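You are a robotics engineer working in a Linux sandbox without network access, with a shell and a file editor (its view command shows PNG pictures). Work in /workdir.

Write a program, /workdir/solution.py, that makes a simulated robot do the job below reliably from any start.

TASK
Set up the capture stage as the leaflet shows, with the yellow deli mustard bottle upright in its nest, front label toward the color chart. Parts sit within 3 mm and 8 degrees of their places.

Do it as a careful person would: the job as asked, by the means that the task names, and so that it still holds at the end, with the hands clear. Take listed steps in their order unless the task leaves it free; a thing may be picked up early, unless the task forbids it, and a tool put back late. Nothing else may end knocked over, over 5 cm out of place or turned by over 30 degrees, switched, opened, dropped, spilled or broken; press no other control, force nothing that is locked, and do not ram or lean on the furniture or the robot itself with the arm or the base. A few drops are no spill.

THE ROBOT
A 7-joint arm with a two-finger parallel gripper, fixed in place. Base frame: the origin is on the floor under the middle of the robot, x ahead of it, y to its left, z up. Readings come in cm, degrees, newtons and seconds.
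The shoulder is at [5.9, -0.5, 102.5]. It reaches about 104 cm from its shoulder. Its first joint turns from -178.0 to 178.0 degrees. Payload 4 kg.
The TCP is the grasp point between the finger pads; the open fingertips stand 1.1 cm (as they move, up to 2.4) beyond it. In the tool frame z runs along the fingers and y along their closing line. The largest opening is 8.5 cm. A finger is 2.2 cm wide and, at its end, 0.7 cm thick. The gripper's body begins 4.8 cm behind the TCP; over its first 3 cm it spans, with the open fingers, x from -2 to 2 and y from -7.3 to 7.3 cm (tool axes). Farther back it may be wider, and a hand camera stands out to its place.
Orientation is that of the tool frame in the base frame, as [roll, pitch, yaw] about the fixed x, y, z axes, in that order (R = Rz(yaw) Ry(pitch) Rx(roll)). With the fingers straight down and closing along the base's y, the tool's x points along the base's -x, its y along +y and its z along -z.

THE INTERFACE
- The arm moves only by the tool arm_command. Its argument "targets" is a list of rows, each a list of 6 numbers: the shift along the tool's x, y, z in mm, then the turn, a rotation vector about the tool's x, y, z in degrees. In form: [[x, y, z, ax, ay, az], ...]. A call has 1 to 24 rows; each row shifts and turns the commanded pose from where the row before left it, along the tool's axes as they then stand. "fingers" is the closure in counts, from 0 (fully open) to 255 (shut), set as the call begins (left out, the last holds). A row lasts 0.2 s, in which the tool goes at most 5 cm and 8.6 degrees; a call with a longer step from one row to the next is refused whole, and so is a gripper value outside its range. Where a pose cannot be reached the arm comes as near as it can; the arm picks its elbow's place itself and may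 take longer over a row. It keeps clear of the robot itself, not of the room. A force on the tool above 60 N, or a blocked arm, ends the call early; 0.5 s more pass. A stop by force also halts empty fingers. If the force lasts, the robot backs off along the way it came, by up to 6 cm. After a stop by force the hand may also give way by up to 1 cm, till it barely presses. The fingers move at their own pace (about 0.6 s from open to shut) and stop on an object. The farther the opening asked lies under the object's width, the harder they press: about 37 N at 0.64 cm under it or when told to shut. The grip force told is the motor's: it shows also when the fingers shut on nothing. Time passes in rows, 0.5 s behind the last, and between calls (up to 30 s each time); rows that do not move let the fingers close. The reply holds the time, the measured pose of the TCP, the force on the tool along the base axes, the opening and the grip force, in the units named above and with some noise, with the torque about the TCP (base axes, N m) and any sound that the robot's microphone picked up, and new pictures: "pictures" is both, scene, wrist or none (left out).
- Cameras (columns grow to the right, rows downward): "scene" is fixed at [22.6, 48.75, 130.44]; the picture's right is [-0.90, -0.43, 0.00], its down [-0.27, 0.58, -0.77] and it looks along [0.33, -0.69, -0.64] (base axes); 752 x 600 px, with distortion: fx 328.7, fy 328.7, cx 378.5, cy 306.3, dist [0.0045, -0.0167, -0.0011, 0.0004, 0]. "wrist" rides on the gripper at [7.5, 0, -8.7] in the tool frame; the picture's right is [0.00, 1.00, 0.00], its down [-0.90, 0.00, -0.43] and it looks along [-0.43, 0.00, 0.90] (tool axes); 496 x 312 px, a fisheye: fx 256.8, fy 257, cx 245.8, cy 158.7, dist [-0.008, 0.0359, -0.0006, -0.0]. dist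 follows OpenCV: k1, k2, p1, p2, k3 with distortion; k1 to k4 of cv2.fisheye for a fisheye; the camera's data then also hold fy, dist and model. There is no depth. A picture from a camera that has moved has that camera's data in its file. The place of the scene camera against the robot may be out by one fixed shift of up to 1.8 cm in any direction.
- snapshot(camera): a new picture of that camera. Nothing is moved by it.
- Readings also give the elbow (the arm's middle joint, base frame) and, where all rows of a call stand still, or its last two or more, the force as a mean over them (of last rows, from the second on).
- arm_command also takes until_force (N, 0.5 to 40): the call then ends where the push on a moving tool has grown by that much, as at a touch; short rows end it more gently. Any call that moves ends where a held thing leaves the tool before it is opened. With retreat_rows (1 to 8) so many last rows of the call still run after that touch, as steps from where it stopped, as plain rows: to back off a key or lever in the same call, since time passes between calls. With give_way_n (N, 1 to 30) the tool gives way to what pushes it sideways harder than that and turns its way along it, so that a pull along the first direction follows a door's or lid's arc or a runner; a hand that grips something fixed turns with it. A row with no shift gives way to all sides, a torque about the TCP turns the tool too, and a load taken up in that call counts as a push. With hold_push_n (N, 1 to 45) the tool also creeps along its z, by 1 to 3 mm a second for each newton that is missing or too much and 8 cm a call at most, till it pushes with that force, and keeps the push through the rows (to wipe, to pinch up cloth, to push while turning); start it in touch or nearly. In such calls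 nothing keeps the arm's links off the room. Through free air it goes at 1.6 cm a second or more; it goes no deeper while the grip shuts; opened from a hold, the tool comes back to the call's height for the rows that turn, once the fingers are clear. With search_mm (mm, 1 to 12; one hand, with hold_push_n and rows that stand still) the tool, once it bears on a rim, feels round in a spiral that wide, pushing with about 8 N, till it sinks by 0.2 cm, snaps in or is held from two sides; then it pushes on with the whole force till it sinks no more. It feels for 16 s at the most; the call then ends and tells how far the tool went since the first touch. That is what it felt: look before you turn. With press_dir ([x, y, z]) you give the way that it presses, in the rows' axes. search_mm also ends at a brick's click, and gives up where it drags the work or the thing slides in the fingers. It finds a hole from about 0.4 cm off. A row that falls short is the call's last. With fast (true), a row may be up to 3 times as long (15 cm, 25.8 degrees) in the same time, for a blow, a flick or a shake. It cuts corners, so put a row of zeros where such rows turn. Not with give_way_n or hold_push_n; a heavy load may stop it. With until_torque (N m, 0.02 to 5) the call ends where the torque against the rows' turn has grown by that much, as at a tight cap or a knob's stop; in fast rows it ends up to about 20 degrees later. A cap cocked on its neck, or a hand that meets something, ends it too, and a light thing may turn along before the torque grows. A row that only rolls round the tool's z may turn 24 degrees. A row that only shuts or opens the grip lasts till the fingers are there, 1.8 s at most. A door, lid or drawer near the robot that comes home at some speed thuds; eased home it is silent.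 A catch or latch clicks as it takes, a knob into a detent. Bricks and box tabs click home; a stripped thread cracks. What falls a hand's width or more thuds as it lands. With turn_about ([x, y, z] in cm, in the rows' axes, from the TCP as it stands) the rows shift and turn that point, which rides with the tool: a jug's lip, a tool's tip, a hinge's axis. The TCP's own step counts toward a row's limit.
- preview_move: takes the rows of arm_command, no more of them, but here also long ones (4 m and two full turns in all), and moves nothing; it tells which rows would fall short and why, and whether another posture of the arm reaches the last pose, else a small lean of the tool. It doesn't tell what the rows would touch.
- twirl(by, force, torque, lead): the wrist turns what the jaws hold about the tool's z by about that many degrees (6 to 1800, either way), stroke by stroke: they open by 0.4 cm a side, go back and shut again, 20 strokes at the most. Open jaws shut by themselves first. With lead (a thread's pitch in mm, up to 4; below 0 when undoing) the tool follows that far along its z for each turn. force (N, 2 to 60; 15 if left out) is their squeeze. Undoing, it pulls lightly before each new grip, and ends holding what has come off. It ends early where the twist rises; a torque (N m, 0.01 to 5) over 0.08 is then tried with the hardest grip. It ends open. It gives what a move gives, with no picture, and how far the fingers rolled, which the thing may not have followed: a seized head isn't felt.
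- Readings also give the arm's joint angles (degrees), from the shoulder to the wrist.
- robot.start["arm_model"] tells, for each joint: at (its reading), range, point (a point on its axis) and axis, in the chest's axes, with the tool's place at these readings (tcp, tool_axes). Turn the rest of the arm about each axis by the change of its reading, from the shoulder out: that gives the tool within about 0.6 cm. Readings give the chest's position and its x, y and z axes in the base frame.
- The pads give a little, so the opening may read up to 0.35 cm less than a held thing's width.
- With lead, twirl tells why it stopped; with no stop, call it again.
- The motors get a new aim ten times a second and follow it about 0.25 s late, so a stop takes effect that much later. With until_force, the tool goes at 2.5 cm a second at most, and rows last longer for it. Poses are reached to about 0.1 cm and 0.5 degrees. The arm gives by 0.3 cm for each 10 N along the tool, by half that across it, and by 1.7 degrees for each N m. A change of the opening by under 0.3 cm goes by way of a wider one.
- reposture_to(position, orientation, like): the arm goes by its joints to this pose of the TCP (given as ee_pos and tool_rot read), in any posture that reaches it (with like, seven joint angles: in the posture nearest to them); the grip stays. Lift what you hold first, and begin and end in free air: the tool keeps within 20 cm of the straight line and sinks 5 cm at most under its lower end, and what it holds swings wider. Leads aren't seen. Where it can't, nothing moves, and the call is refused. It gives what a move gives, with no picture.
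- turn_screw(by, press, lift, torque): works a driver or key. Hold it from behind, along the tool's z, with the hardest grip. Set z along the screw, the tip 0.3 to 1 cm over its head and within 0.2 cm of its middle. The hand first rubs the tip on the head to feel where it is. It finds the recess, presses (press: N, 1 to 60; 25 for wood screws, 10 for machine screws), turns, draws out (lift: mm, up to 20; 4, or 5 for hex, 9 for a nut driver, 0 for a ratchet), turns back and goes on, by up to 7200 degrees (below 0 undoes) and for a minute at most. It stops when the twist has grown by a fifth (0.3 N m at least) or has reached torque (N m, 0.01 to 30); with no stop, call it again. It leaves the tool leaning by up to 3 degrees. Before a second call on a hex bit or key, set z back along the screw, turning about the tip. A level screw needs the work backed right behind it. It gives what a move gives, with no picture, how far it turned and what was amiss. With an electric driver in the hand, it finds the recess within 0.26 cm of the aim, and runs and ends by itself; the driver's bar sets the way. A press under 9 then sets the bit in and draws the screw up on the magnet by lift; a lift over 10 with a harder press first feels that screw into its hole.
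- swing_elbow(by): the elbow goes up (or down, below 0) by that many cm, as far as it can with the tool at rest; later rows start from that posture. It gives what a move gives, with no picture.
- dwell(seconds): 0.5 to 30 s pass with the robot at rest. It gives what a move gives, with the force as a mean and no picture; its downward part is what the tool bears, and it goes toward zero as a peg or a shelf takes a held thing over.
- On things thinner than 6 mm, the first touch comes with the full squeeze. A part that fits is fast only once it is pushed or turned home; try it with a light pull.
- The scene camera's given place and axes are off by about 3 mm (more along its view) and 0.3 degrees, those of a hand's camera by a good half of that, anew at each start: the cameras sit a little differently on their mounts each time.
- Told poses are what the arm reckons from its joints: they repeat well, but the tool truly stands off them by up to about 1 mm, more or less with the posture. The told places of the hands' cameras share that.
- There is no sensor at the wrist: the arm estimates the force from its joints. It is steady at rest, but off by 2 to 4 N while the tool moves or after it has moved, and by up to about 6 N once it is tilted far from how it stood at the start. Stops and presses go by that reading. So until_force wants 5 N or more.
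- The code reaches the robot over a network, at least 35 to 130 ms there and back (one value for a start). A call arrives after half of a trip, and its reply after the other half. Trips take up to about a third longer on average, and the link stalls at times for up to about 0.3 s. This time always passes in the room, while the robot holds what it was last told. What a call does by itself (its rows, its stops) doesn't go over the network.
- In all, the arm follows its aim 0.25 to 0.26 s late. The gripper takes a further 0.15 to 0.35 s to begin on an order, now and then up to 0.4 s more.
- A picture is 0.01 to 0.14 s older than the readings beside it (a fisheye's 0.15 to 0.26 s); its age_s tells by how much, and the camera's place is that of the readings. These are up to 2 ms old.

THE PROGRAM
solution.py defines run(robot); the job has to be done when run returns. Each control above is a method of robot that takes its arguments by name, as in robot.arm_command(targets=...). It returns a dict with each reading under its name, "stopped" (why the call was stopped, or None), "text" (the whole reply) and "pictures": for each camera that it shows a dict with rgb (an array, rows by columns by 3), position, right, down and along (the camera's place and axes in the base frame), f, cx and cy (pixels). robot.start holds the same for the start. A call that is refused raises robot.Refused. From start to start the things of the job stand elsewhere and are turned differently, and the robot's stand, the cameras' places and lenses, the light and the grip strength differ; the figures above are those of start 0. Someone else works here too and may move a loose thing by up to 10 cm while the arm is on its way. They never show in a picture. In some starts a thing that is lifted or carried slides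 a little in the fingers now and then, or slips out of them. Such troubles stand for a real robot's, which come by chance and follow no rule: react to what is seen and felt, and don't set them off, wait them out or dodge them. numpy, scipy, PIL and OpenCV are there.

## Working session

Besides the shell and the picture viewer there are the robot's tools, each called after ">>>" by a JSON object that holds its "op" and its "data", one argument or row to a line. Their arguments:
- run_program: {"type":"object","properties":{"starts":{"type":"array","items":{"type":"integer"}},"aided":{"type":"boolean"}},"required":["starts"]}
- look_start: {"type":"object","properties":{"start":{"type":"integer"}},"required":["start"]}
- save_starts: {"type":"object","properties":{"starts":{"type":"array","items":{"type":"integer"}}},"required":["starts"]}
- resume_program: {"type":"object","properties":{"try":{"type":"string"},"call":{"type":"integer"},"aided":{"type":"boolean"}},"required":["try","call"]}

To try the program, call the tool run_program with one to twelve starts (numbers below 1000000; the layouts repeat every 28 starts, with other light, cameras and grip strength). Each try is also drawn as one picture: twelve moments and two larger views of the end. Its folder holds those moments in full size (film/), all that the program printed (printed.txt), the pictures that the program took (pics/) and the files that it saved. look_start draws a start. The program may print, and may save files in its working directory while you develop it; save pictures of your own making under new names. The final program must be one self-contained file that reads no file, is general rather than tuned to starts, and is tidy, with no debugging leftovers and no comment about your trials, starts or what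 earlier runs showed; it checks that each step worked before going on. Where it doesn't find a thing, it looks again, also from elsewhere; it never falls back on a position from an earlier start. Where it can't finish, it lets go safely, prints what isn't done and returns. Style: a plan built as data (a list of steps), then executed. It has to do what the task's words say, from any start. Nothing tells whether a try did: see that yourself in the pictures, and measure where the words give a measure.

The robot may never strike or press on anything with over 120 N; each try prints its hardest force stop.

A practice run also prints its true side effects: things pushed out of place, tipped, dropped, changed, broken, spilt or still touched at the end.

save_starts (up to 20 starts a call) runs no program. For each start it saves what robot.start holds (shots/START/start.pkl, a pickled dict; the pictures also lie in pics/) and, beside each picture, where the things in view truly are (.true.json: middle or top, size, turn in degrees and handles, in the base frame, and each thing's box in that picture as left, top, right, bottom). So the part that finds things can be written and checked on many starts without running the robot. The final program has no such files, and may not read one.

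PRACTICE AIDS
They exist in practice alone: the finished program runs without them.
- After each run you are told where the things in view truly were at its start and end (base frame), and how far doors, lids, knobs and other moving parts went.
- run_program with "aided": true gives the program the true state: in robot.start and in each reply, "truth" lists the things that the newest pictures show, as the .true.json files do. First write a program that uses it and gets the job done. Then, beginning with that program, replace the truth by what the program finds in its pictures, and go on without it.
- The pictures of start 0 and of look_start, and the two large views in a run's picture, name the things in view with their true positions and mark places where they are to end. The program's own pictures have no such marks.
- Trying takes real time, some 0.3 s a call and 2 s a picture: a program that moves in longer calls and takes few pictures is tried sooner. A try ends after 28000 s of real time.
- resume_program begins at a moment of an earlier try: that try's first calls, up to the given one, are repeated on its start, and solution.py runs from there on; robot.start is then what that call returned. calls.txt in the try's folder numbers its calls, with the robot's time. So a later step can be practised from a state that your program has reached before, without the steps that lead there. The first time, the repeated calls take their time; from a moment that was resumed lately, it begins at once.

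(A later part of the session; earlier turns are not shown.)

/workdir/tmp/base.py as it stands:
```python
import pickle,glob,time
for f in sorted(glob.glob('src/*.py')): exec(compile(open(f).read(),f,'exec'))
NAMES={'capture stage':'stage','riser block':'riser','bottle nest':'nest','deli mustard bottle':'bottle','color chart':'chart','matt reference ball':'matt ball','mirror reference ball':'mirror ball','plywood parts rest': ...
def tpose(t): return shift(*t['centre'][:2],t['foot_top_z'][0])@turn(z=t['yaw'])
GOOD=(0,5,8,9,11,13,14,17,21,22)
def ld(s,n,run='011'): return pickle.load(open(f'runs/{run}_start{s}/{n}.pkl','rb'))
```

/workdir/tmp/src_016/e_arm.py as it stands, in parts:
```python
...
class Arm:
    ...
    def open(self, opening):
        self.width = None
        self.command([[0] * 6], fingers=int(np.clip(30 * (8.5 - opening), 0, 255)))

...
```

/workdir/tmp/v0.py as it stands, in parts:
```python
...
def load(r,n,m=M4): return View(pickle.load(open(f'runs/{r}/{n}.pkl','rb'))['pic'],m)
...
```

```bash
cd /workdir && sed -n 300,560p src/f_job.py; cat tmp/dev.py; cat tmp/sub.py; cat tmp/sum.py
```

```text
        """A last look at the stage from three sides. What lies under a part that sits right sits right too."""
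        views = []
        for along in self.stage.pose[:3, 1], self.stage.pose[:3, 0], -self.stage.pose[:3, 0]:
            views.append(self.look_at(place(self.stage.pose, 6 * UP), along, views, 36))
        self.measure_stage(views)
        for step in {step.place[:2]: step for step in plan}.values():
            self.check(step, views)
        self.checked = True

    # -------- handling

    def goal(self, step):
        return self.stage.pose @ shift(*step.place)

    def pick(self, part, move):
        """Takes the part. False if it turned out to be elsewhere, so that the move must be planned anew."""
        planned = part.pose
        self.arm.open(min(self.arm.opening, move.width + PICK_GAP))
        self.travel(shift(z=APPROACH) @ planned @ move.grip, move.roll)
        if abs(self.arm.opening - move.width - PICK_GAP) > 0.3:
            self.arm.open(move.width + PICK_GAP)
        if not self.confirm(part, [self.look()]):
            self.find(part)
            return False
        apart, turned = gap(part, part.pose, planned)
        if apart > 0.6 or turned > 10:
            return False
        grasp = nearest_twin(part, part.pose, planned) @ move.grip
        self.arm.go(shift(z=APPROACH - 0.8) @ grasp)
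        if not (self.arm.feel(shift(z=0.8) @ grasp, 0.5) and self.arm.feel(grasp, 0.3)):
            self.arm.go(shift(z=APPROACH) @ self.arm.pose)
            self.find(part)
            raise Trouble("the fingers met something on their way down")
        self.arm.close()
        if not -0.55 < self.arm.opening - move.width < 0.4:
            self.let_go(max(move.width, self.arm.opening) + RELEASE_GAP)
            self.find(part)
            raise Trouble("the fingers did not close on it as they should")
        self.held, self.grip, self.arm.width = part, move.grip @ inverse(grasp) @ self.arm.pose, self.arm.opening
        self.arm.go(shift(z=2.2) @ self.arm.pose, 0.7)
        self.measure_grip(self.look())
        return True

    def let_go(self, opening):
        if self.held:
            self.held.pose = self.arm.pose @ inverse(self.grip)
        self.held = None
        self.arm.open(opening)
        self.arm.go(shift(z=2) @ self.arm.pose, 0.7)
        self.arm.go(shift(z=APPROACH - 2) @ self.arm.pose)

    def grasp_at(self, goal):
        """The hand's pose that brings the held part to the goal, if the hand has room there."""
        pose, points = goal @ self.grip, hand_points(round(self.arm.opening + RELEASE_GAP, 1))
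        if strain(pose) == np.inf or Room(self.others()).clearance(place(shift(z=0.15) @ pose, points)) < 0.05:
            raise Trouble("it sits in the fingers so that it cannot be put there")
        return pose

    def insert(self, step, goal):
        """Lines the held part up over its place by sight and slides it home, feeling for the way if it is blocked."""
        on_stage, hover = inverse(self.stage.pose) @ goal, step.depth + 1.0
        self.travel(shift(z=hover) @ self.grasp_at(goal))
        for nudge in NUDGES:
            for _ in range(3):
                view = self.look()
                self.measure_grip(view)
                self.measure_stage([view])
                home = shift(*nudge) @ self.grasp_at(self.stage.pose @ on_stage)
                left = inverse(self.arm.pose) @ shift(z=hover) @ home
                if np.linalg.norm(left[:3, 3]) < 0.4 and np.linalg.norm(turn_of(left)) < 3:
                    break
                self.arm.go(shift(z=hover) @ home, 1.0)
            self.arm.go(shift(z=step.depth + 0.6) @ home, 0.3)
            for height in (step.depth + 0.25, -0.15):
                if not self.arm.feel(shift(z=height) @ home, 0.2):
                    break
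            if self.arm.pose[2, 3] - home[2, 3] < 0.5:
                return
            self.arm.go(shift(z=hover) @ home, 0.7)
        raise Trouble("it does not go into its place")

    def set_down(self, goal):
        """Puts the held part on the table and lets go of it."""
        part = self.held
        self.travel(shift(z=2) @ self.grasp_at(goal))
        for _ in range(3):
            self.measure_grip(self.look())
            if gap(part, self.arm.pose @ inverse(self.grip), goal)[1] < 3:
                break
            self.arm.go(shift(z=2) @ self.grasp_at(goal), 0.7)
        self.arm.go(shift(z=0.8) @ goal @ self.grip, 0.7)
        self.arm.feel(shift(z=-0.2) @ goal @ self.grip, 0.15, 7)
        self.let_go(self.arm.width + PICK_GAP)
        part.pose = goal
        if not self.confirm(part, [self.look()]):
            self.find(part)

    def free_spots(self, part, avoid):
        """Bare places within easy reach to stand the part on, the best first; `avoid` is a point to keep away from."""
        cells = CELLS[::4, ::4].reshape(-1, 3) + TABLE * UP
        bare = ndimage.distance_transform_edt(np.pad(self.table.bare, 1))[1:-1:4, 1:-1:4].ravel() * CELL
        edge = ndimage.distance_transform_edt(self.table.table_top)[::4, ::4].ravel() * CELL
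        room = np.min([thing.distance(thing.pose, cells + UP) for thing in self.others(part)], axis=0)
        size = np.linalg.norm(part.corners[:, :2], axis=1).max()
        cost = (8 * ramp(room - size, 12, 2) + 8 * ramp(np.linalg.norm(cells - avoid, axis=1), 32, 15) + 6 * ramp(edge, 14, 4)
                + abs(np.linalg.norm((cells - SHOULDER)[:, :2], axis=1) - 52) / 5
                + np.linalg.norm(cells - part.pose[:3, 3], axis=1) / (3 if is_tipped(part.pose) else 8))
        spots = []
        for k in np.argsort(cost):
            if min(bare[k], room[k]) > size + 2 and all(np.linalg.norm(cells[k] - spot) > 8 for spot in spots):
                spots.append(cells[k])
        return spots[:4]

    def detour(self, part, room, avoid, goals=None):
        """A move that stands the part on a free spot, from where it is easily brought to the goals.

        A tipped part that cannot be stood up at once is laid down so that the next move can."""
        best, spots = None, self.free_spots(part, avoid)
        for lies, spot in itertools.product([[np.eye(4)], part.lies][:1 + is_tipped(part.pose)], spots):
            for pose in poses_at(spot, lies):
                limit = best.cost if best else np.inf
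                move = best_move(part, part.pose, [pose], room, APPROACH, limit)
                onward = move and best_move(part, pose, goals or poses_at(spot), room, APPROACH, limit - move.cost)
                if onward:
                    best = replace(move, cost=move.cost + onward.cost)
            if best:
                break
        return best

    def next_move(self, step):
        """What to move next for this step, how, and whether that brings the step's part home."""
        part, centre = self.things[step.part], self.stage.pose[:3, 3]
        goals, tipped = twins(part, self.goal(step)), is_tipped(part.pose)

        def plain_move(*but):
            room = Room(self.others(part, *but))
            return self.detour(part, room, centre) if tipped else best_move(part, part.pose, goals, room, step.depth + 1.5)

        plain = plain_move()
        limit = plain.cost - DETOUR if plain else np.inf
        if limit > 0:
            for thing in self.loose_parts(part, self.things["chart"]):
                near = min((part.pose[:3, 3], goals[0][:3, 3]), key=lambda point: np.linalg.norm(point - thing.pose[:3, 3]))
                freed = np.linalg.norm(near - thing.pose[:3, 3]) < 25 and plain_move(thing)
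                move = freed and freed.cost < limit and self.detour(thing, Room(self.others(thing)), near)
                if move:
                    return thing, move, False
            move = not tipped and self.detour(part, Room(self.others(part)), centre, goals)
            if move and move.cost < limit:
                return part, move, False
        if plain is None:
            self.find(part)
            raise Trouble("there is no way to grip it and bring it to its place")
        return part, plain, not tipped

    def attempt(self, step):
        """One move toward the step."""
        part = self.things[step.part]
        if part.pose is None:
            self.find(part)
        self.read_prints(part)
        moved, move, final = self.next_move(step)
        if not self.pick(moved, move):
            return
        if not final:
            return self.set_down(move.goal)
        self.insert(step, move.goal)
        self.let_go(move.width + RELEASE_GAP)
        self.check(step, [self.look()])

    def put_away(self):
        """Puts the held part on a free spot, upright if that can be."""
        part, room = self.held, Room(self.others())
        part.pose = self.arm.pose @ inverse(self.grip)
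        options = [(rank + 20 * is_tipped(pose) + room.cost(pose @ self.grip, self.arm.opening + PICK_GAP, APPROACH)
                    + min(rolls(pose @ self.grip, self.arm.roll))[0], pose)
                   for rank, spot in enumerate(self.free_spots(part, self.stage.pose[:3, 3]))
                   for pose in poses_at(spot, [np.eye(4), *part.lies])]
        cost, pose = min(options, key=lambda option: option[0], default=(np.inf, None))
        if cost == np.inf:
            raise Trouble("there is no place to put it")
        self.set_down(pose)

    def lower_and_release(self):
        """Lowers whatever is still between the fingers till it bears on something, and lets go."""
        self.arm.width = None
        self.arm.close()
        if self.arm.opening > 0.3:
            self.arm.feel(shift(z=min(TABLE + 3 - self.arm.pose[2, 3], 0)) @ self.arm.pose, 0.4, 7)
        self.let_go(self.arm.opening + RELEASE_GAP)

    def empty_hand(self):
        """After trouble, frees the hand. Gives the part that it held if that must now be sought."""
        part = self.held
        if part and self.arm.width:
            try:
                self.put_away()
            except self.troubles as trouble:
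                print(f"{part.name}: {trouble}")
        if not self.held:
            return None
        self.lower_and_release()
        x, y, _ = place(part.pose, part.middle)
        part.pose, part.lead = shift(x, y, TABLE) @ turn(z=heading(part.pose[:3, 0])), 0.0
        return part

    def persist(self, name, action, is_done):
        """Repeats the action till it is done; after trouble it first frees the hand and finds what fell."""
        for _ in range(TRIES):
            if is_done():
                return
            try:
                lost = self.empty_hand()
                if self.arm.is_awkward():
                    self.rise()
                if lost:
                    self.find(lost)
                action()
            except self.troubles as trouble:
                print(f"{name}: {trouble}")
        if not is_done():
            raise Trouble(f"{name}: giving up")

    def carry_out(self, plan):
        """Takes the steps in their order, each till its part is seen to sit, and checks the whole at the end."""
        self.persist("first look", self.take_stock, lambda: self.mount is not UNCALIBRATED)
        for _ in range(3):
            for step in plan:
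                self.persist(step.part, lambda: self.attempt(step), lambda: self.things[step.part] in self.seated)
            self.checked = False
            self.persist("last look", lambda: self.check_all(plan), lambda: self.checked)
            if len(self.seated) == len(plan):
                return


def run(robot):
    job = Job(robot)
    for action in functools.partial(job.carry_out, PLAN), job.empty_hand, job.rise:
        try:
            action()
        except job.troubles as trouble:
            print(trouble)
    left = [step.part for step in PLAN if job.things[step.part] not in job.seated]
    print(f"Not done: {', '.join(left)}." if left else "The stage is set up.")


# ---- development logging
import pickle, time, sys, traceback
NAMES={'capture stage':'stage','riser block':'riser','bottle nest':'nest','deli mustard bottle':'bottle','color chart':'chart','matt reference ball':'matt ball','mirror reference ball':'mirror ball','plywood parts rest':'parts rest','small marker board':'marker board','capture stage leaflet':'leaflet',**{f'{c} marker cube':f'{c} cube' for c in ('red','green','blue','orange')}}
np.set_printoptions(suppress=True,linewidth=200,precision=2)
LOG=open('log.txt','w'); D=dict(n=0,truth={},job=None,calls=0,t0=time.process_time())
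def log(*a): print(f"[{D['calls']} {D['job'].arm.reading['t']:.0f}s c{time.process_time()-D['t0']:.0f}]",*a,file=LOG,flush=True)
def terr(t,pose):
    T=D['truth'].get(t.name)
    if T is None or pose is None: return ''
    per=360/max(t.symmetry,1); ey=(heading(pose[:,0])-T['yaw']+per/2)%per-per/2 if t.symmetry else 0
    return f"err {(place(pose,t.middle)-T['centre'])} yaw {ey:.1f} tilt {angle_between(pose[:3,2],UP):.1f}/{T['tilt']}"
def hook(cls,name,after,before=None):
    f=getattr(cls,name)
    def g(self,*a,**k):
        if before: before(self,*a,**k)
        try: r=f(self,*a,**k)
        except Exception as e:
            if not getattr(e,'logged',0): log('EXC in',name,repr(e),D['job'].arm.reading['text'][:420].replace('\n',' | ')); e.logged=1
            raise
        if after: after(self,r,*a,**k)
        return r
    setattr(cls,name,g)
def _look(self,v):
    D['n']+=1; r=self.arm.reading; D['truth']={NAMES.get(t['name'],t['name']):t for t in r.get('truth',[])}
    pickle.dump(dict(pic=v.lens,pose=self.arm.pose,opening=self.arm.opening,truth=D['truth'],mount=self.mount,table=v.table_colour,held=self.held and self.held.name,grip=self.grip,poses={n:t.pose for n,t in self.things.items()},seated=[t.name for t in self.seated],call=D['calls']),open(f"v{D['n']}.pkl",'wb'))
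    log('look',D['n'],self.arm.pose[:3,3],'J',np.round(r['joint angles']).astype(int),'op',r['opening'])
hook(Job,'look',_look)
def _pre(self,rows,**k): D['calls']+=1
def _cmd(self,r,rows,**k):
    if self.reading['stopped'] : log('STOP',self.reading['stopped'],self.pose[:3,3],self.reading['wrist_force'])
    for key in ('sound','sounds'):
        if self.reading.get(key): log('SOUND',self.reading[key])
hook(Arm,'command',_cmd,_pre)
def _str(self,r,pose): D['calls']+=1; log('straighten',self.reading['joint angles'])
hook(Arm,'straighten',_str)
hook(Arm,'follow',None)
hook(Arm,'sweep',None)
hook(Arm,'feel',lambda s,r,pose,*a,**k: log('  feel',r,s.pose[:3,3]-pose[:3,3],turn_of(s.pose@inverse(pose)),'F',s.reading['wrist_force']))
hook(Arm,'close',lambda s,r: log('  closed',s.opening,s.reading['grip_force']))
hook(Job,'search',lambda s,r,t,sv: log('search',t.name,t.pose is not None,t.pose is not None and f"{t.pose[:3,3]} like {likeness(t,t.pose,sv.views,s.others(t)):.2f} lead {t.lead:.2f} {terr(t,t.pose)}"))
hook(Job,'confirm',lambda s,r,t,vs: log('confirm',t.name,r,t.pose[:3,3],f"like {likeness(t,t.pose,vs,s.others(t)):.2f} lead {t.lead:.2f}",terr(t,t.pose)))
hook(Job,'take_stock',lambda s,r: log('mount',s.mount[:3,3],turn_of(s.mount),'stage',s.stage.pose[:3,3],heading(s.stage.pose[:,0])))
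def _mg(s,r,v):
    p=s.arm.pose@inverse(s.grip); q=inverse(s.grip); vt=edge_votes(s.held,p,v,[])[1]
    log('  grip',True,f"votes {vt.mean():.2f}/{len(vt)}",'in tool',place(q,s.held.middle),terr(s.held,p))
hook(Job,'measure_grip',_mg)
hook(Job,'measure_stage',lambda s,r,v: log('  stage',s.stage.pose[:3,3],f'{heading(s.stage.pose[:,0]):.2f}'))
def _nm(s,r,step):
    t,m,final=r; a=spin_and_lean(t.pose@m.grip); b=spin_and_lean(m.goal@m.grip)
    log('MOVE',t.name,final,f'cost {m.cost:.1f} w {m.width} roll {m.roll:.0f} spin {a[0]:.0f}->{b[0]:.0f} lean {a[1]}->{b[1]}',t.pose[:3,3],'->',m.goal[:3,3])
hook(Job,'next_move',_nm)
def _way(s,r,pose,roll,level):
    if s.held: log('  way',len(r),f'top {max(p[2,3] for p in r):.1f} swing {s.arm.swing(pose,roll):.0f} strain {max(strain(p) for p in r):.1f} roll {s.arm.roll:.0f}->{roll:.0f}')
hook(Job,'way_to',_way)
def _sits(s,r,step,vs):
    t=s.things[step.part]; g=s.goal(step); p=fit(t,g,vs,s.others(t),np.array([0.5,0.5,0.01,0,0,5 if t.symmetry else 0]),reaches=(5,3,2,1.5))
    log('SITS',t.name,r,np.array(gap(t,p,g)),f"like {likeness(t,p,vs,s.others(t)):.2f}",terr(t,g))
hook(Job,'sits',_sits)
for _n in 'find inspect put_away lower_and_release set_down check_all'.split():
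    hook(Job,_n,None,lambda s,*a,_n=_n: log('>>',_n,getattr(a[0],'name','') if a else ''))
for _n in 'pick insert grasp_at look_at carry_out'.split(): hook(Job,_n,None)
hook(Job,'__init__',lambda s,r,robot: D.update(job=s))
DROPS={}
#DROPS
_sweep=Arm.sweep
def _dropping(self,poses):
    job=D['job']; name=job.held and job.held.name
    if name in DROPS and self.width and len(poses)>6 and np.linalg.norm(poses[-1][:2,3]-poses[0][:2,3])>6:
        k=max(1,int(len(poses)*DROPS.pop(name))); _sweep(self,poses[:k]); log('INJECT',name,self.pose[:3,3])
        self.width,w=None,self.width
        self.command([[0]*6]*2,fingers=int(np.clip(30*(8.5-w-1.5),0,255))); self.command([[0]*6]*3); self.width=w; self.command([[0]*6],fingers=255); self.command([[0]*6])
        return _sweep(self,poses[k:])
    return _sweep(self,poses)
Arm.sweep=_dropping
_run=run
def run(robot):
    if callable(globals().get('choose_drops')): DROPS.update(choose_drops(np.random.default_rng(int(robot.start['pictures']['wrist']['rgb'].sum()))))
    try: _run(robot)
    except Exception: traceback.print_exc(file=LOG); print(traceback.format_exc()[-600:])
    log('END'); LOG.close()
def sub(f,pairs):
    f='/workdir/'+f; s=open(f).read()
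    for a,b in pairs:
        assert s.count(a)==1,(f,a,s.count(a))
        s=s.replace(a,b)
    open(f,'w').write(s)
def between(f,a,b,new):
    f='/workdir/'+f; s=open(f).read(); i=s.index(a); j=s.index(b,i) if b else len(s)
    open(f,'w').write(s[:i]+new+s[j:])
import sys,re,glob,numpy as np
num=r'\[\s*(-?[\d.]+)\s+(-?[\d.]+)\s+(-?[\d.]+)\s*\]'
for f in sorted(glob.glob(f'runs/{sys.argv[1]}_start*/log.txt'),key=lambda f:int(f.split('start')[1].split('/')[0])):
    L=open(f).read().split('\n'); last={}; ev=[]; held=None; g0=None; lastexc=''
    for l in L:
        c=re.match(r"\[(\d+) ",l); c=c.group(1) if c else ''
        m=re.search(r'\] (search|confirm) (.+?) (True|False) '+num,l)
        if m:
            p=np.array(m.groups()[3:],float); n=m.group(2)
            if m.group(3)=='False': ev.append(f'{c}:lost {n}')
            elif n in last and np.linalg.norm(p-last[n])>1: ev.append(f'{c}:moved {n} {np.linalg.norm(p-last[n]):.0f}')
            last[n]=p
        if re.search(r'search .* False False',l): ev.append(f'{c}:NOTFOUND '+l.split('search ')[1].split(' False')[0])
        m=re.search(r'MOVE (.+?) (True|False) cost ([\d.]+)',l)
        if m:
            held=m.group(1); g0=None
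            if m.group(2)=='False': ev.append(f'{c}:aside {held}')
            if float(m.group(3))>12: ev.append(f'{c}:cost {held} {m.group(3)}')
        m=re.search(r'grip (True|False).*in tool '+num,l)
        if m:
            p=np.array(m.groups()[1:],float); last.pop(held,None)
            if m.group(1)=='False': ev.append(f'{c}:NOGRIP {held}')
            if g0 is not None and np.linalg.norm(p-g0)>.25: ev.append(f'{c}:slid {held} {(p-g0).round(1)}')
            g0=p
        m=re.search(r'feel (True|False) '+num,l)
        if m and float(m.group(4))>.65: ev.append(f'{c}:blocked {held} {m.group(4)}')
        if 'SITS' in l and 'False' in l: ev.append(f'{c}:NOSIT {held}')
        if 'EXC' in l:
            e=re.search(r'EXC in (\w+) (\w+\(.*?\))',l); e=e.group(2)[:60] if e else l[:60]
            if e!=lastexc: ev.append(f'{c}:{held} {e}')
            lastexc=e
        if 'straighten' in l and int(c)>3: ev.append(f'{c}:straighten')
        if 'SOUND' in l: ev.append(f'{c}:'+l.split('SOUND')[1][:30])
        if 'Traceback' in l: ev.append('CRASH')
    print(f.split('/')[1],L[-2],'|','; '.join(ev))
```

```bash
cd /workdir && python3 tmp/sum.py 017; cat tmp/ov.py; cat tmp/t11.py; cat tmp/t10.py
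```

```text
017_start2 [548 1302s c353] END | 4:straighten; 16:NOTFOUND chart; 29:NOTFOUND chart; 48:slid riser [ 1.3  0.1 -0.6]; 55:blocked riser 0.69; 60:blocked riser 0.67; 65:blocked riser 0.68; 70:blocked riser 0.68; 75:blocked riser 0.66; 80:blocked riser 0.7; 85:blocked riser 0.66; 90:blocked riser 0.7; 97:blocked riser 0.68; 102:blocked riser 0.7; 109:blocked riser 0.69; 114:blocked riser 0.7; 119:blocked riser 0.68; 124:blocked riser 0.68; 125:riser Trouble('it does not go into its place'); 156:NOSIT riser; 160:NOSIT riser; 163:NOSIT riser; 165:NOSIT riser; 172:lost riser; 184:moved riser 4; 192:lost riser; 195:straighten; 207:NOTFOUND riser; 207:riser Trouble('it is not to be seen'); 226:lost riser; 229:straighten; 241:NOTFOUND riser; 260:lost riser; 263:straighten; 275:NOTFOUND riser; 294:lost riser; 297:straighten; 309:NOTFOUND riser; 328:lost riser; 331:straighten; 343:NOTFOUND riser; 362:lost riser; 365:straighten; 384:lost riser; 387:straighten; 406:lost riser; 409:straighten; 421:NOTFOUND riser; 432:NOTFOUND riser; 445:NOTFOUND riser; 464:lost riser; 467:straighten; 479:NOTFOUND riser; 498:lost riser; 501:straighten; 513:NOTFOUND riser; 532:lost riser; 535:straighten; 547:NOTFOUND riser; 547:riser Trouble('riser: giving up')
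017_start7 [319 546s c48] END | 4:straighten; 104:mirror ball Trouble('it slipped out of the grip'); 226:slid red cube [0.1 0.  0.4]; 231:blocked red cube 1.37; 240:aside bottle
017_start8 [348 582s c59] END | 22:straighten; 89:aside mirror ball; 89:cost mirror ball 16.1; 102:mirror ball Trouble('it sits in the fingers so that it cannot be put the; 111:aside mirror ball; 111:cost mirror ball 16.5; 132:aside mirror ball; 200:aside blue cube; 329:blocked chart 1.11
017_start13 [744 1496s c272] END | 15:NOTFOUND chart; 28:NOTFOUND chart; 47:slid riser [ 0.  -0.   0.3]; 70:slid nest [-0.   0.   0.4]; 73:blocked nest 0.76; 75:slid nest [-0.   0.   0.6]; 121:mirror ball Trouble('it slipped out of the grip'); 135:aside mirror ball; 191:mirror ball Trouble('there is no way to grip it and bring it to its plac; 193:aside orange cube; 193:cost orange cube 39.4; 231:slid orange cube [ 0.1  0.  -0.3]; 231:orange cube Trouble('it sits in the fingers so that it cannot be put the; 237:blocked orange cube 0.85; 268:straighten; 374:NOTFOUND chart; 394:lost chart; 394:bottle Trouble('it is not to be seen'); 405:NOTFOUND chart; 425:lost chart; 436:NOTFOUND chart; 456:lost chart; 467:NOTFOUND chart; 487:lost chart; 498:NOTFOUND chart; 511:moved chart 5; 518:lost chart; 529:NOTFOUND chart; 542:moved chart 5; 548:lost chart; 559:NOTFOUND chart; 579:lost chart; 590:NOTFOUND chart; 610:lost chart; 621:NOTFOUND chart; 641:lost chart; 659:lost chart; 672:moved chart 5; 679:lost chart; 681:straighten; 692:NOTFOUND chart; 705:moved chart 5; 712:lost chart; 723:NOTFOUND chart; 736:moved chart 5; 743:lost chart; 743:bottle Trouble('chart: giving up')
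017_start16 [497 880s c91] END | 15:NOTFOUND chart; 28:NOTFOUND chart; 107:lost mirror ball; 120:lost mirror ball; 133:lost mirror ball; 163:cost orange cube 19.5; 205:blocked blue cube 0.8; 210:blocked blue cube 0.78; 215:blocked blue cube 0.99; 220:blocked blue cube 1.28; 225:blocked blue cube 0.71; 230:blocked blue cube 0.72; 235:blocked blue cube 0.78; 240:blocked blue cube 0.95; 247:blocked blue cube 1.35; 252:blocked blue cube 1.36; 257:blocked blue cube 1.34; 262:blocked blue cube 1.32; 267:blocked blue cube 1.38; 272:blocked blue cube 1.37; 273:blue cube Trouble('it does not go into its place'); 368:bottle Trouble('it slipped out of the grip'); 371:blocked bottle 17.05; 416:NOTFOUND chart; 429:NOTFOUND chart; 429:bottle Trouble('it is not to be seen'); 440:NOTFOUND chart; 442:straighten; 465:moved chart 4
017_start25 [668 1331s c261] END | 4:straighten; 16:NOTFOUND chart; 29:NOTFOUND chart; 46:riser Trouble('it slipped out of the grip'); 128:aside mirror ball; 150:aside mirror ball; 209:orange cube Trouble('it sits in the fingers so that it cannot be put the; 233:slid orange cube [-0.1 -0.   0.3]; 236:blocked orange cube 1.22; 241:blocked orange cube 1.25; 246:blocked orange cube 1.26; 251:blocked orange cube 1.31; 256:blocked orange cube 1.26; 261:blocked orange cube 1.24; 291:blocked blue cube 0.72; 389:NOTFOUND chart; 402:NOTFOUND chart; 402:bottle Trouble('it is not to be seen'); 413:NOTFOUND chart; 426:NOTFOUND chart; 437:NOTFOUND chart; 450:NOTFOUND chart; 461:NOTFOUND chart; 474:NOTFOUND chart; 485:NOTFOUND chart; 498:NOTFOUND chart; 509:NOTFOUND chart; 522:NOTFOUND chart; 533:NOTFOUND chart; 546:NOTFOUND chart; 557:NOTFOUND chart; 570:NOTFOUND chart; 582:NOTFOUND chart; 595:NOTFOUND chart; 606:NOTFOUND chart; 619:NOTFOUND chart; 630:NOTFOUND chart; 643:NOTFOUND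 chart; 654:NOTFOUND chart; 667:NOTFOUND chart; 667:bottle Trouble('chart: giving up')
exec(open('tmp/base.py').read())
import sys
class R: start=None; Refused=KeyError
def loadv(run,n):
    d=pickle.load(open(f'runs/{run}/v{n}.pkl','rb')); J=Job(R); 
    for k,p in d['poses'].items(): J.things[k].pose=p
    cov=[(make_hand(round(d['opening'],1),False),d['pose'])]
    if d['held']: J.held=J.things[d['held']]; J.held.pose=d['pose']@inverse(d['grip']); cov.append((J.held,J.held.pose))
    return d,J,View(d['pic'],d['mount'],cov,d['table'])
if __name__=='__main__':
    ims=[]
    for a in sys.argv[2:]:
        n,name=(a+':').split(':')[:2]; d,J,v=loadv(sys.argv[1],n)
        im=v.lens['rgb'][:,:,::-1].copy()
        if not name: ims.append(cv2.copyMakeBorder(cv2.resize(im,(400,252)),74,74,0,0,0)); cv2.putText(ims[-1],a,(5,20),0,.6,(0,255,255),1); continue
        t=[x for k,x in J.things.items() if k.startswith(name)][0]; oth=J.others(t)
        P,G,off,w=v.marks(t,t.pose,2.5,oth); uv=v.pixels(P); al=v.pixels(place(t.pose,t.corners)); c=(al.min(0)+al.max(0))/2; size=max(np.ptp(al,axis=0).max()*1.3,110); sc=400/size
        M=np.array([[sc,0,200-c[0]*sc],[0,sc,200-c[1]*sc]]); im=cv2.warpAffine(im,M,(400,400),flags=cv2.INTER_CUBIC)
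        for p,o,ww in zip((uv-c)*sc+200,off,w): cv2.circle(im,tuple(p.round().astype(int)),1,(0,200,0) if ww>.25 and abs(o)<1.3 else (0,0,255),-1)
        e=np.mean(np.minimum(2*w,1)*ramp(abs(off),2,.7)); cols={k:np.mean(v.shows(t,t.pose,k,*s,oth)).round(2) for k,s in skin(t).items()}
        cv2.putText(im,f'{a} e{e:.2f} '+' '.join(f'{k} {x:.2f}' for k,x in cols.items()),(5,20),0,.5,(0,255,255),1); ims.append(im)
    cols=min(4,len(ims))
    while len(ims)%cols: ims.append(ims[0]*0)
    cv2.imwrite('tmp/a.png',np.vstack([np.hstack(ims[i:i+cols]) for i in range(0,len(ims),cols)]))
exec(open('tmp/ov.py').read().split("if __name__")[0])
import os,warnings; warnings.simplefilter('ignore')
np.set_printoptions(suppress=True,precision=2,linewidth=200)
name=sys.argv[1]; seen=set()
for f in sorted(glob.glob('runs/01[34678]_start*/'))[::-1]:
    run=f.split('/')[1]; s=run.split('start')[1]
    if s in seen: continue
    seen.add(s); L=[loadv(run,n) for n in range(1,7)]; vs=[l[2] for l in L]; J=loadv(run,9 if not os.path.exists(f+'v15.pkl') else 15)[1]; J.held=None
    T=[l[0]['truth'][name] for l in L if name in l[0]['truth']][0]; t=J.things[name]; oth=J.others(t)
    P=settle(t,shift(*T['centre'])@turn(z=T['yaw'])@shift(*-t.middle),vs,oth)
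    def comps(P): return ' '.join(f"{c} {np.mean(x):.2f}/{len(x)}" for c,p,n in t.prints for x in [np.concatenate([v.shows(t,P,c,p,n,oth) for v in vs])])
    F=P@turn(z=180)
    print(s,f'like {likeness(t,P,vs,oth):.2f} e {np.mean(np.concatenate([edge_votes(t,P,v,oth)[1] for v in vs])):.2f} thru {showing_through(t,P,vs,oth):.2f}|',comps(P),'| flipped',comps(F),f'{likeness(t,F,vs,oth):.2f}')
# usage: RUN_startN thing n,n,n [local]  -> Survey.best on these views
exec(open('tmp/ov.py').read().split("if __name__")[0])
np.set_printoptions(suppress=True,precision=2,linewidth=200)
for a in sys.argv[1:]:
    run,name,ns,*loc=a.split(':'); L=[loadv(run,n) for n in ns.split(',')]; d,J,_=L[-1]; vs=[l[2] for l in L]
    if loc and loc[0].isdigit(): J=loadv(run,loc[0])[1]
    t=[x for k,x in J.things.items() if k.startswith(name)][0]; T=[l[0]['truth'][t.name] for l in L if t.name in l[0]['truth']]; T=T[-1] if T else None
    area=WORK_AREA
    if loc and loc[0]=='l': x,y,_=place(t.pose,t.middle); area=((x-16,x+16),(y-16,y+16))
    t0=time.time(); like,p=Survey(vs,Survey([loadv(run,n)[2] for n in range(1,7)]),area).best(t,J.others(t))
    if p is not None and t.prints: p,lead=facing(t,p,vs,J.others(t),0)
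    else: lead=0
    print(a,f'like {like:.2f} lead {lead:.2f}',p is not None and (place(p,t.middle),round(heading(p[:,0])),round(angle_between(p[:3,2],UP))),T and (T['centre'],T['yaw'],T['tilt']),f'{time.time()-t0:.1f}s')
```

```bash
cd /workdir && grep -n -A45 'MOVE blue cube' runs/017_start16/log.txt | cut -c1-220 | head -90
```

```text
141:[187 358s c54] MOVE blue cube True cost 7.2 w 3.0 roll -21 spin -46->-92 lean [  0. -40.]->[ -0. -40.] [40.54  9.9  74.  ] -> [58.81  9.91 75.38]
142-[192 369s c55] look 47 [41.86  8.43 81.78] J [ -6  48   1  95 -26  72 -23] op 4.61
143-[192 369s c55] confirm blue cube True [40.54  9.83 74.  ] like 0.85 lead 0.71 err [ 0.04 -0.07  0.  ] yaw -0.4 tilt 0.0/0
144-[194 372s c55]   feel True [-0.02 -0.02  0.02] [ 0.03 -0.18 -0.15] F [0.6, 0.1, 2.2]
145-[195 373s c55]   feel True [-0.01 -0.    0.01] [-0.01  0.3  -0.13] F [0.1, 0.3, -0.6]
146-[197 376s c55]   closed 3.01 36.8
147-[199 378s c55] look 48 [42.    8.28 79.06] J [ -6  51   1  95 -26  69 -22] op 3.01
148-[199 378s c55]   grip True votes 0.99/57 in tool [-0.7   0.08  2.41] err [-0.   -0.16 -0.03] yaw 0.8 tilt 0.1/0
149-[199 378s c55]   way 14 top 87.8 swing -46 strain 0.0 roll -22->-47
150-[202 384s c55] look 49 [58.8   7.78 80.42] J [-11  52   4  88 -50  61 -45] op 3.01
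151-[202 384s c55]   grip True votes 1.00/58 in tool [-0.69  0.04  2.41] err [-0.06 -0.14  0.02] yaw -0.3 tilt 0.2/0
152-[202 384s c55]   stage [57.05 17.82 73.99] -91.75
153-[204 386s c55]   feel True [ 0.02 -0.02  0.01] [-0.43 -0.23  0.04] F [2.7, 0.4, 0.5]
154-[205 388s c55] STOP stopped in row 7: the force on the tool changed by as much as was asked; the commanded pose now lies on the row's line, as far along as the tool got [58.81  7.85 78.94] [0.3, 2.0, 1.3]
155-[205 388s c55]   feel False [ 0.02 -0.03  0.8 ] [-0.73 -0.22  0.04] F [0.3, 2.0, 1.3]
156-[207 390s c55] look 50 [58.79  7.84 80.39] J [-11  53   4  87 -50  62 -45] op 3.01
157-[207 390s c55]   grip True votes 1.00/57 in tool [-0.72  0.02  2.41] err [-0.08 -0.14  0.03] yaw 0.1 tilt 0.7/1
158-[207 390s c55]   stage [57.06 17.8  73.99] -91.64
159-[209 393s c55]   feel True [ 0.02 -0.   -0.02] [ 0.12 -0.13 -0.27] F [0.5, -0.1, 1.6]
160-[210 395s c55] STOP stopped in row 8: the force on the tool changed by as much as was asked; the commanded pose now lies on the row's line, as far along as the tool got [58.83  7.86 78.9 ] [0.7, 1.5, 1.8]
161-[210 395s c55]   feel False [0.03 0.02 0.78] [-0.98 -0.1  -0.07] F [0.7, 1.5, 1.8]
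162-[212 397s c55] look 51 [58.76  7.79 80.28] J [-11  53   4  87 -50  62 -45] op 3.01
163-[212 397s c55]   grip True votes 1.00/59 in tool [-0.67  0.01  2.41] err [ 0.01 -0.12 -0.  ] yaw 0.3 tilt 0.7/1
164-[212 397s c55]   stage [57.07 17.78 73.98] -91.65
165-[214 400s c55]   feel True [-0.03  0.   -0.07] [ 0.06  0.16 -0.04] F [0.7, -1.6, 1.6]
166-[215 401s c55] STOP stopped in row 5: the force on the tool changed by as much as was asked; the commanded pose now lies on the row's line, as far along as the tool got [58.83  7.8  79.13] [-1.7, 0.6, -0.3]
167-[215 401s c55]   feel False [-0.14 -0.05  0.99] [-0.15 -0.14  0.1 ] F [-1.7, 0.6, -0.3]
168-[217 403s c55] look 52 [59.07  7.9  80.34] J [-11  53   4  87 -50  62 -45] op 3.01
169-[217 403s c55]   grip True votes 1.00/58 in tool [-0.68  0.03  2.42] err [-0.08 -0.12  0.04] yaw -0.1 tilt 0.1/0
170-[217 403s c55]   stage [57.06 17.81 73.99] -91.71
171-[219 406s c55]   feel True [ 0.04 -0.04  0.02] [ 0.01 -0.14  0.08] F [0.7, 1.1, 0.0]
172-[220 407s c55] STOP stopped in row 4: the force on the tool changed by as much as was asked; the commanded pose now lies on the row's line, as far along as the tool got [58.91  7.93 79.42] [0.5, -0.6, 0.6]
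173-[220 407s c55]   feel False [ 0.03 -0.1   1.28] [-0.08 -0.07  0.14] F [0.5, -0.6, 0.6]
174-[222 409s c55] look 53 [58.86  8.12 80.42] J [-11  53   4  87 -50  62 -45] op 3.01
175-[222 409s c55]   grip True votes 1.00/58 in tool [-0.68  0.05  2.41] err [-0.04 -0.09  0.04] yaw 0.4 tilt 0.6/1
176-[222 409s c55]   stage [57.04 17.79 73.99] -91.66
177-[224 412s c56]   feel True [ 0.02 -0.09  0.07] [ 0.17 -0.19 -0.21] F [0.5, -0.4, 2.5]
178-[225 414s c56] STOP stopped in row 8: the force on the tool changed by as much as was asked; the commanded pose now lies on the row's line, as far along as the tool got [58.72  7.93 78.85] [0.8, 1.7, 3.3]
179-[225 414s c56]   feel False [ 0.01 -0.08  0.71] [-1.22  0.01  0.12] F [0.8, 1.7, 3.3]
180-[227 416s c56] look 54 [58.69  8.06 80.26] J [-12  53   3  88 -50  62 -44] op 3.01
181-[227 416s c56]   grip True votes 1.00/57 in tool [-0.71  0.02  2.41] err [-0.07 -0.12  0.01] yaw 0.4 tilt 1.1/1
182-[227 416s c56]   stage [57.05 17.8  73.99] -91.59
183-[229 418s c56]   feel True [-0.04  0.01 -0.04] [ 0.27  0.03 -0.1 ] F [0.6, -0.7, 2.8]
184-[230 420s c56] STOP stopped in row 8: the force on the tool changed by as much as was asked; the commanded pose now lies on the row's line, as far along as the tool got [58.72  7.85 78.85] [2.5, 2.2, 1.1]
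185-[230 420s c56]   feel False [ 0.11 -0.    0.72] [-1.15 -0.39 -0.18] F [2.5, 2.2, 1.1]
186-[232 423s c56] look 55 [58.56  7.8  80.32] J [-12  53   3  87 -50  62 -45] op 3.01
--
246:[283 488s c58] MOVE blue cube True cost 6.8 w 3.0 roll 138 spin 60->88 lean [ 0. 40.]->[ 0. 40.] [ 48.08 -32.03  74.  ] -> [58.81  9.95 75.39]
247-[288 499s c58] look 66 [ 47.04 -33.86  81.94] J [-77  64 -38  71  -3  68 113] op 4.61
248-[288 499s c58] confirm blue cube True [ 48.19 -31.98  74.  ] like 0.86 lead 1.00 err [-0.01 -0.08 -0.  ] yaw 0.4 tilt 0.0/0
249-[290 502s c58]   feel True [0.03 0.02 0.07] [ 0.01 -0.18 -0.04] F [0.2, 0.4, 2.1]
250-[291 503s c58]   feel True [-0.02 -0.02 -0.05] [ 0.01 -0.18 -0.04] F [1.6, 0.3, 2.8]
251-[293 506s c58]   closed 3.01 36.9
252-[295 508s c58] look 67 [ 47.08 -33.84  79.  ] J [-76  66 -38  71  -2  66 115] op 3.01
253-[295 508s c58]   grip True votes 0.97/83 in tool [0.73 0.06 2.39] err [-0.03 -0.15 -0.06] yaw -0.7 tilt 0.4/0
254-[295 508s c58]   way 25 top 87.3 swing 28 strain 0.0 roll 137->134
255-[299 518s c58] look 68 [58.67  7.83 80.38] J [-37  62 -45  87  -2  47 100] op 3.01
256-[299 518s c58]   grip True votes 0.95/83 in tool [0.69 0.08 2.39] err [ 0.02 -0.09 -0.09] yaw 0.4 tilt 0.2/0
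257-[299 518s c58]   stage [57.15 17.77 73.99] -91.77
258-[301 520s c58]   feel True [ 0.03  0.09 -0.02] [-0.24 -0.43 -0.43] F [1.2, 1.5, 1.2]
259-[302 522s c58]   feel True [-0.   -0.06  0.13] [0.28 0.09 0.23] F [-1.8, 1.1, 2.9]
260-[306 526s c58] look 69 [58.69  7.82 83.11] J [-38  60 -45  86  -4  50 100] op 3.81
261-[306 526s c58] SITS blue cube True [0.06 0.17] like 0.86 err [ 0.11 -0.09 -0.01] yaw -0.8 tilt 0.0/0
262-[306 526s c58] MOVE green cube True cost 0.2 w 3.0 roll 86 spin 128->88 lean [-0.  5.]->[0. 5.] [43.3  42.82 74.  ] -> [49.11 10.22 75.39]
263-[312 536s c58] look 70 [43.43 42.72 81.91] J [ 30  51 -31  78  22  56  65] op 4.61
264-[312 536s c58] confirm green cube True [43.33 42.83 74.  ] like 0.95 lead 0.98 err [ 0.03 -0.07  0.  ] yaw 0.5 tilt 0.0/0
265-[314 539s c58]   feel True [-0.05 -0.02  0.  ] [-0.2   0.09  0.15] F [0.3, -0.9, 2.3]
266-[315 540s c58]   feel True [ 0.01 -0.03  0.02] [-0.2   0.09  0.05] F [0.4, -0.1, 2.6]
267-[317 542s c58]   closed 3.01 36.8
268-[319 545s c58] look 71 [43.45 42.72 79.22] J [ 30  54 -30  79  24  53  65] op 3.01
269-[319 545s c58]   grip True votes 1.00/71 in tool [-0.    0.01  1.54] err [ 0.08 -0.06 -0.02] yaw -0.6 tilt 0.6/0
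270-[319 545s c58]   way 20 top 81.5 swing -40 strain 0.0 roll 87->87
271-[323 552s c58] look 72 [49.06 10.06 80.58] J [ -8  39 -26 107  17  37  62] op 3.01
272-[323 552s c58]   grip True votes 1.00/71 in tool [0.01 0.06 1.54] err [ 0.03 -0.08 -0.05] yaw 0.0 tilt 0.1/0
273-[323 552s c58]   stage [57.15 17.8  73.99] -91.73
274-[325 555s c58]   feel True [0.02 0.03 0.05] [0.36 0.   0.27] F [2.9, -0.3, 2.9]
275-[326 557s c58]   feel True [0.03 0.03 0.15] [-0.24  0.02  0.27] F [1.0, 0.9, 5.9]
276-[330 562s c58] look 73 [49.01 10.1  83.24] J [ -9  36 -27 106  16  41  63] op 3.84
277-[330 562s c59] SITS green cube True [0.09 0.43] like 0.95 err [ 0.01 -0.16 -0.01] yaw -0.7 tilt 0.0/0
278-[330 562s c59] MOVE red cube True cost 0.2 w 3.0 roll -124 spin -75->-92 lean [-0.  5.]->[-0.  5.] [45.   36.36 74.  ] -> [49.58 25.83 75.39]
279-[336 573s c59] look 74 [44.96 36.42 82.04] J [  57   46   20   83  -11   55 -110] op 4.64
280-[336 573s c59] confirm red cube True [44.96 36.34 74.  ] like 0.92 lead 0.95 err [-0.04 -0.06  0.  ] yaw 0.1 tilt 0.0/0
281-[338 576s c59]   feel True [-0.02  0.04  0.  ] [-0.07 -0.12 -0.25] F [1.5, -0.4, 3.5]
282-[339 577s c59]   feel True [-0.05 -0.05  0.  ] [-0.07 -0.12  0.25] F [0.7, -1.6, 4.0]
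283-[341 579s c59]   closed 3.01 36.7
284-[343 582s c59] look 75 [44.87 36.42 79.17] J [  56   48   19   85  -12   52 -109] op 3.01
285-[343 582s c59]   grip True votes 0.86/75 in tool [-0.09  0.03  1.5 ] err [-0.05 -0.03 -0.04] yaw -0.1 tilt 0.0/0
286-[343 582s c59]   way 8 top 83.1 swing -18 strain 0.0 roll -123->-128
287-[346 586s c59] look 76 [49.6  25.91 80.53] J [  47   45   23   90  -15   51 -111] op 3.01
288-[346 586s c59]   grip True votes 0.95/74 in tool [-0.06  0.03  1.5 ] err [-0.03 -0.06  0.03] yaw 0.2 tilt 0.7/0
```

```bash
cd /workdir && cat tmp/base.py; python3 - <<'E'
import pickle
T=pickle.load(open('tmp/alltruth.pkl','rb'))
for s in (16,13,25,2):
    t=T[s]
    print(s,{k:(v['centre'],v['yaw']) for k,v in t.items() if k in('chart','parts rest','stage','color chart','plywood parts rest','capture stage')})
E
grep -n 'chart' runs/017_start16/log.txt | cut -c1-200; grep -n -B8 -A25 "slipped" runs/017_start16/log.txt | cut -c1-250
```

```text
import pickle,glob,time
for f in sorted(glob.glob('src/*.py')): exec(compile(open(f).read(),f,'exec'))
NAMES={'capture stage':'stage','riser block':'riser','bottle nest':'nest','deli mustard bottle':'bottle','color chart':'chart','matt reference ball':'matt ball','mirror reference ball':'mirror ball','plywood parts rest':'parts rest','small marker board':'marker board','capture stage leaflet':'leaflet',**{f'{c} marker cube':f'{c} cube' for c in ('red','green','blue','orange')}}
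def tpose(t): return shift(*t['centre'][:2],t['foot_top_z'][0])@turn(z=t['yaw'])
GOOD=(0,5,8,9,11,13,14,17,21,22)
def ld(s,n,run='011'): return pickle.load(open(f'runs/{run}_start{s}/{n}.pkl','rb'))
16 {'capture stage': ([57.1, 17.9, 75.6], -92.0), 'color chart': ([58.0, -1.0, 77.4], -90.0), 'plywood parts rest': ([58.0, -7.0, 75.0], -90.0)}
13 {'capture stage': ([59.9, 9.5, 75.6], 14.0), 'color chart': ([63.0, -11.0, 77.4], -90.0), 'plywood parts rest': ([63.0, -17.0, 75.0], -90.0)}
25 {'capture stage': ([61.9, 7.9, 75.6], -95.0), 'color chart': ([63.0, -11.0, 77.4], -90.0), 'plywood parts rest': ([63.0, -17.0, 75.0], -90.0)}
2 {'capture stage': ([60.2, 10.9, 75.6], -91.0), 'color chart': ([61.0, -6.6, 77.4], -82.0), 'plywood parts rest': ([61.9, -12.5, 75.0], -82.0)}
14:[15 29s c9] search chart False False
30:[28 65s c29] search chart False False
329:[403 684s c61] >> find chart
335:[416 704s c67] search chart False False
342:[429 733s c74] search chart False False
344:[429 733s c74] >> find chart
350:[440 757s c79] search chart False False
358:[454 787s c86] search chart True [56.75 -1.31 78.86] like 0.59 lead 0.49 err [ 0.2  -0.42 -0.57] yaw -3.2 tilt 144.3/0
359:[454 787s c86] >> inspect chart
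363:[465 819s c88] confirm chart True [58.06 -1.02 74.81] like 0.81 lead 0.75 err [ 0.04 -0.03 -0.09] yaw -0.5 tilt 0.6/0
364:[465 819s c88] MOVE chart True cost 3.5 w 6.4 roll 181 spin 180->178 lean [-0.17 -9.98]->[ 0.   -9.43] [58.06 -1.02 74.81] -> [49.29 18.06 75.38]
366:[470 833s c88] confirm chart True [57.99 -0.98 74.9 ] like 0.78 lead 1.09 err [-0.01  0.02 -0.  ] yaw -0.4 tilt 0.0/0
379:[487 859s c88] SITS chart True [0.03 0.12] like 0.84 err [-0.    0.02 -0.02] yaw 0.0 tilt 0.0/0
392:[496 877s c91] SITS chart True [0.04 0.26] like 0.71 err [-0.02 -0.04 -0.02] yaw 0.2 tilt 0.0/0
294-[357 601s c59] look 78 [62.48 31.04 98.19] J [ 19  55   7  36 -30  96 -77] op 8.51
295-[357 601s c59] confirm bottle True [58.97 37.04 74.4 ] like 0.82 lead 0.30 err [ 0.07 -0.16 -0.  ] yaw -0.1 tilt 0.0/0
296-[357 601s c59] MOVE bottle True cost 1.6 w 3.66 roll 129 spin 167->-2 lean [-0. -5.]->[-0. -5.] [58.97 37.04 74.4 ] -> [56.57 17.83 79.99]
297-[362 613s c60] look 79 [58.91 37.11 96.65] J [ 30  50 -21  45  20  84 122] op 5.31
298-[362 613s c60] confirm bottle True [58.87 37.18 74.4 ] like 0.91 lead 0.30 err [-0.03 -0.02 -0.  ] yaw -0.6 tilt 0.0/0
299-[364 616s c60]   feel True [-0.02  0.04 -0.05] [ 0.24  0.15 -0.37] F [0.0, -1.1, -0.7]
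300-[365 617s c60]   feel True [0.04 0.01 0.02] [0.24 0.15 0.13] F [1.0, -1.1, 1.1]
301-[367 620s c60]   closed 3.68 36.8
302:[368 622s c60] EXC in command Trouble('it slipped out of the grip') t: 622.3 | ee_pos: [58.76, 37.25, 94.05] | tool_rot: [179.9, 5.3, 166.4] | wrist_force: [0.3, -2.6, 5.6] | torque: [0.16, 0.25, 0.04] | opening: 1.95 | grip_force: 37.2 | joint a
303-[368 622s c60] >> lower_and_release 
304-[370 624s c60]   closed 1.95 36.8
305-[371 625s c60] STOP stopped in row 3: the force on the tool changed by as much as was asked; the commanded pose now lies on the row's line, as far along as the tool got [58.81 37.23 94.05] [-0.1, -2.3, 2.6]
306-[371 625s c60]   feel False [ 0.05 -0.03 17.05] [0.02 0.1  0.1 ] F [-0.1, -2.3, 2.6]
307-[374 629s c60] >> find bottle
308-[374 629s c60] >> inspect bottle
309-[377 633s c60] look 80 [ 53.42  37.01 100.43] J [ 31  36 -23  68  26  70 124] op 8.51
310-[380 643s c60] look 81 [60.36 28.74 99.41] J [ 24  42  18  60 -37  81 -84] op 8.51
311-[382 648s c60] look 82 [ 56.13  36.08 101.1 ] J [ 42  36   9  64  -2  69 -15] op 8.51
312-[382 648s c60] confirm bottle True [58.82 36.63 74.4 ] like 0.85 lead 0.47 err [ 0.02 -0.07 -0.  ] yaw 0.7 tilt 0.0/0
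313-[382 648s c60] MOVE bottle True cost 1.6 w 3.66 roll 115 spin 153->-17 lean [ 0. -5.]->[-0. -5.] [58.82 36.63 74.4 ] -> [56.57 17.83 79.99]
314-[386 656s c60] look 83 [58.6  36.73 96.66] J [ 31  50 -17  45  18  84 109] op 5.31
315-[386 656s c60] confirm bottle True [58.8  36.68 74.4 ] like 0.90 lead 0.30 err [-0.   -0.02 -0.  ] yaw -0.2 tilt 0.0/0
316-[388 659s c60]   feel True [0.03 0.04 0.  ] [-0.09 -0.18 -0.16] F [2.6, -0.8, 1.1]
317-[389 660s c60]   feel True [-0.04 -0.1   0.  ] [-0.03  0.36 -0.18] F [0.3, -0.6, 2.0]
318-[391 663s c60]   closed 3.68 36.4
319-[393 665s c61] look 84 [58.64 36.68 93.81] J [ 30  51 -17  49  18  80 107] op 3.68
320-[393 665s c61]   grip True votes 0.96/123 in tool [ 0.49 -0.03  8.35] err [ 0.01 -0.04  0.04] yaw -0.1 tilt 0.3/0
321-[393 665s c61]   way 24 top 100.7 swing -169 strain 0.0 roll 114->-35
322-[396 673s c61] look 85 [ 56.74  17.7  100.12] J [ 26  36  17  64 -12  85 -28] op 3.68
323-[396 673s c61]   grip True votes 0.97/125 in tool [0.56 0.03 8.35] err [ 0.02 -0.13  0.05] yaw 0.2 tilt 0.1/0
324-[396 673s c61]   stage [57.09 17.81 73.98] -91.89
325-[398 675s c61]   feel True [-0.01 -0.01  0.01] [0.07 0.37 0.04] F [1.2, 1.3, -2.3]
326-[399 677s c61]   feel True [0.01 0.01 0.19] [ 0.04 -0.04  0.03] F [1.9, -2.5, 2.1]
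327-[403 684s c61] look 86 [ 56.7   17.84 102.49] J [ 26  36  17  61 -12  89 -28] op 4.45
```

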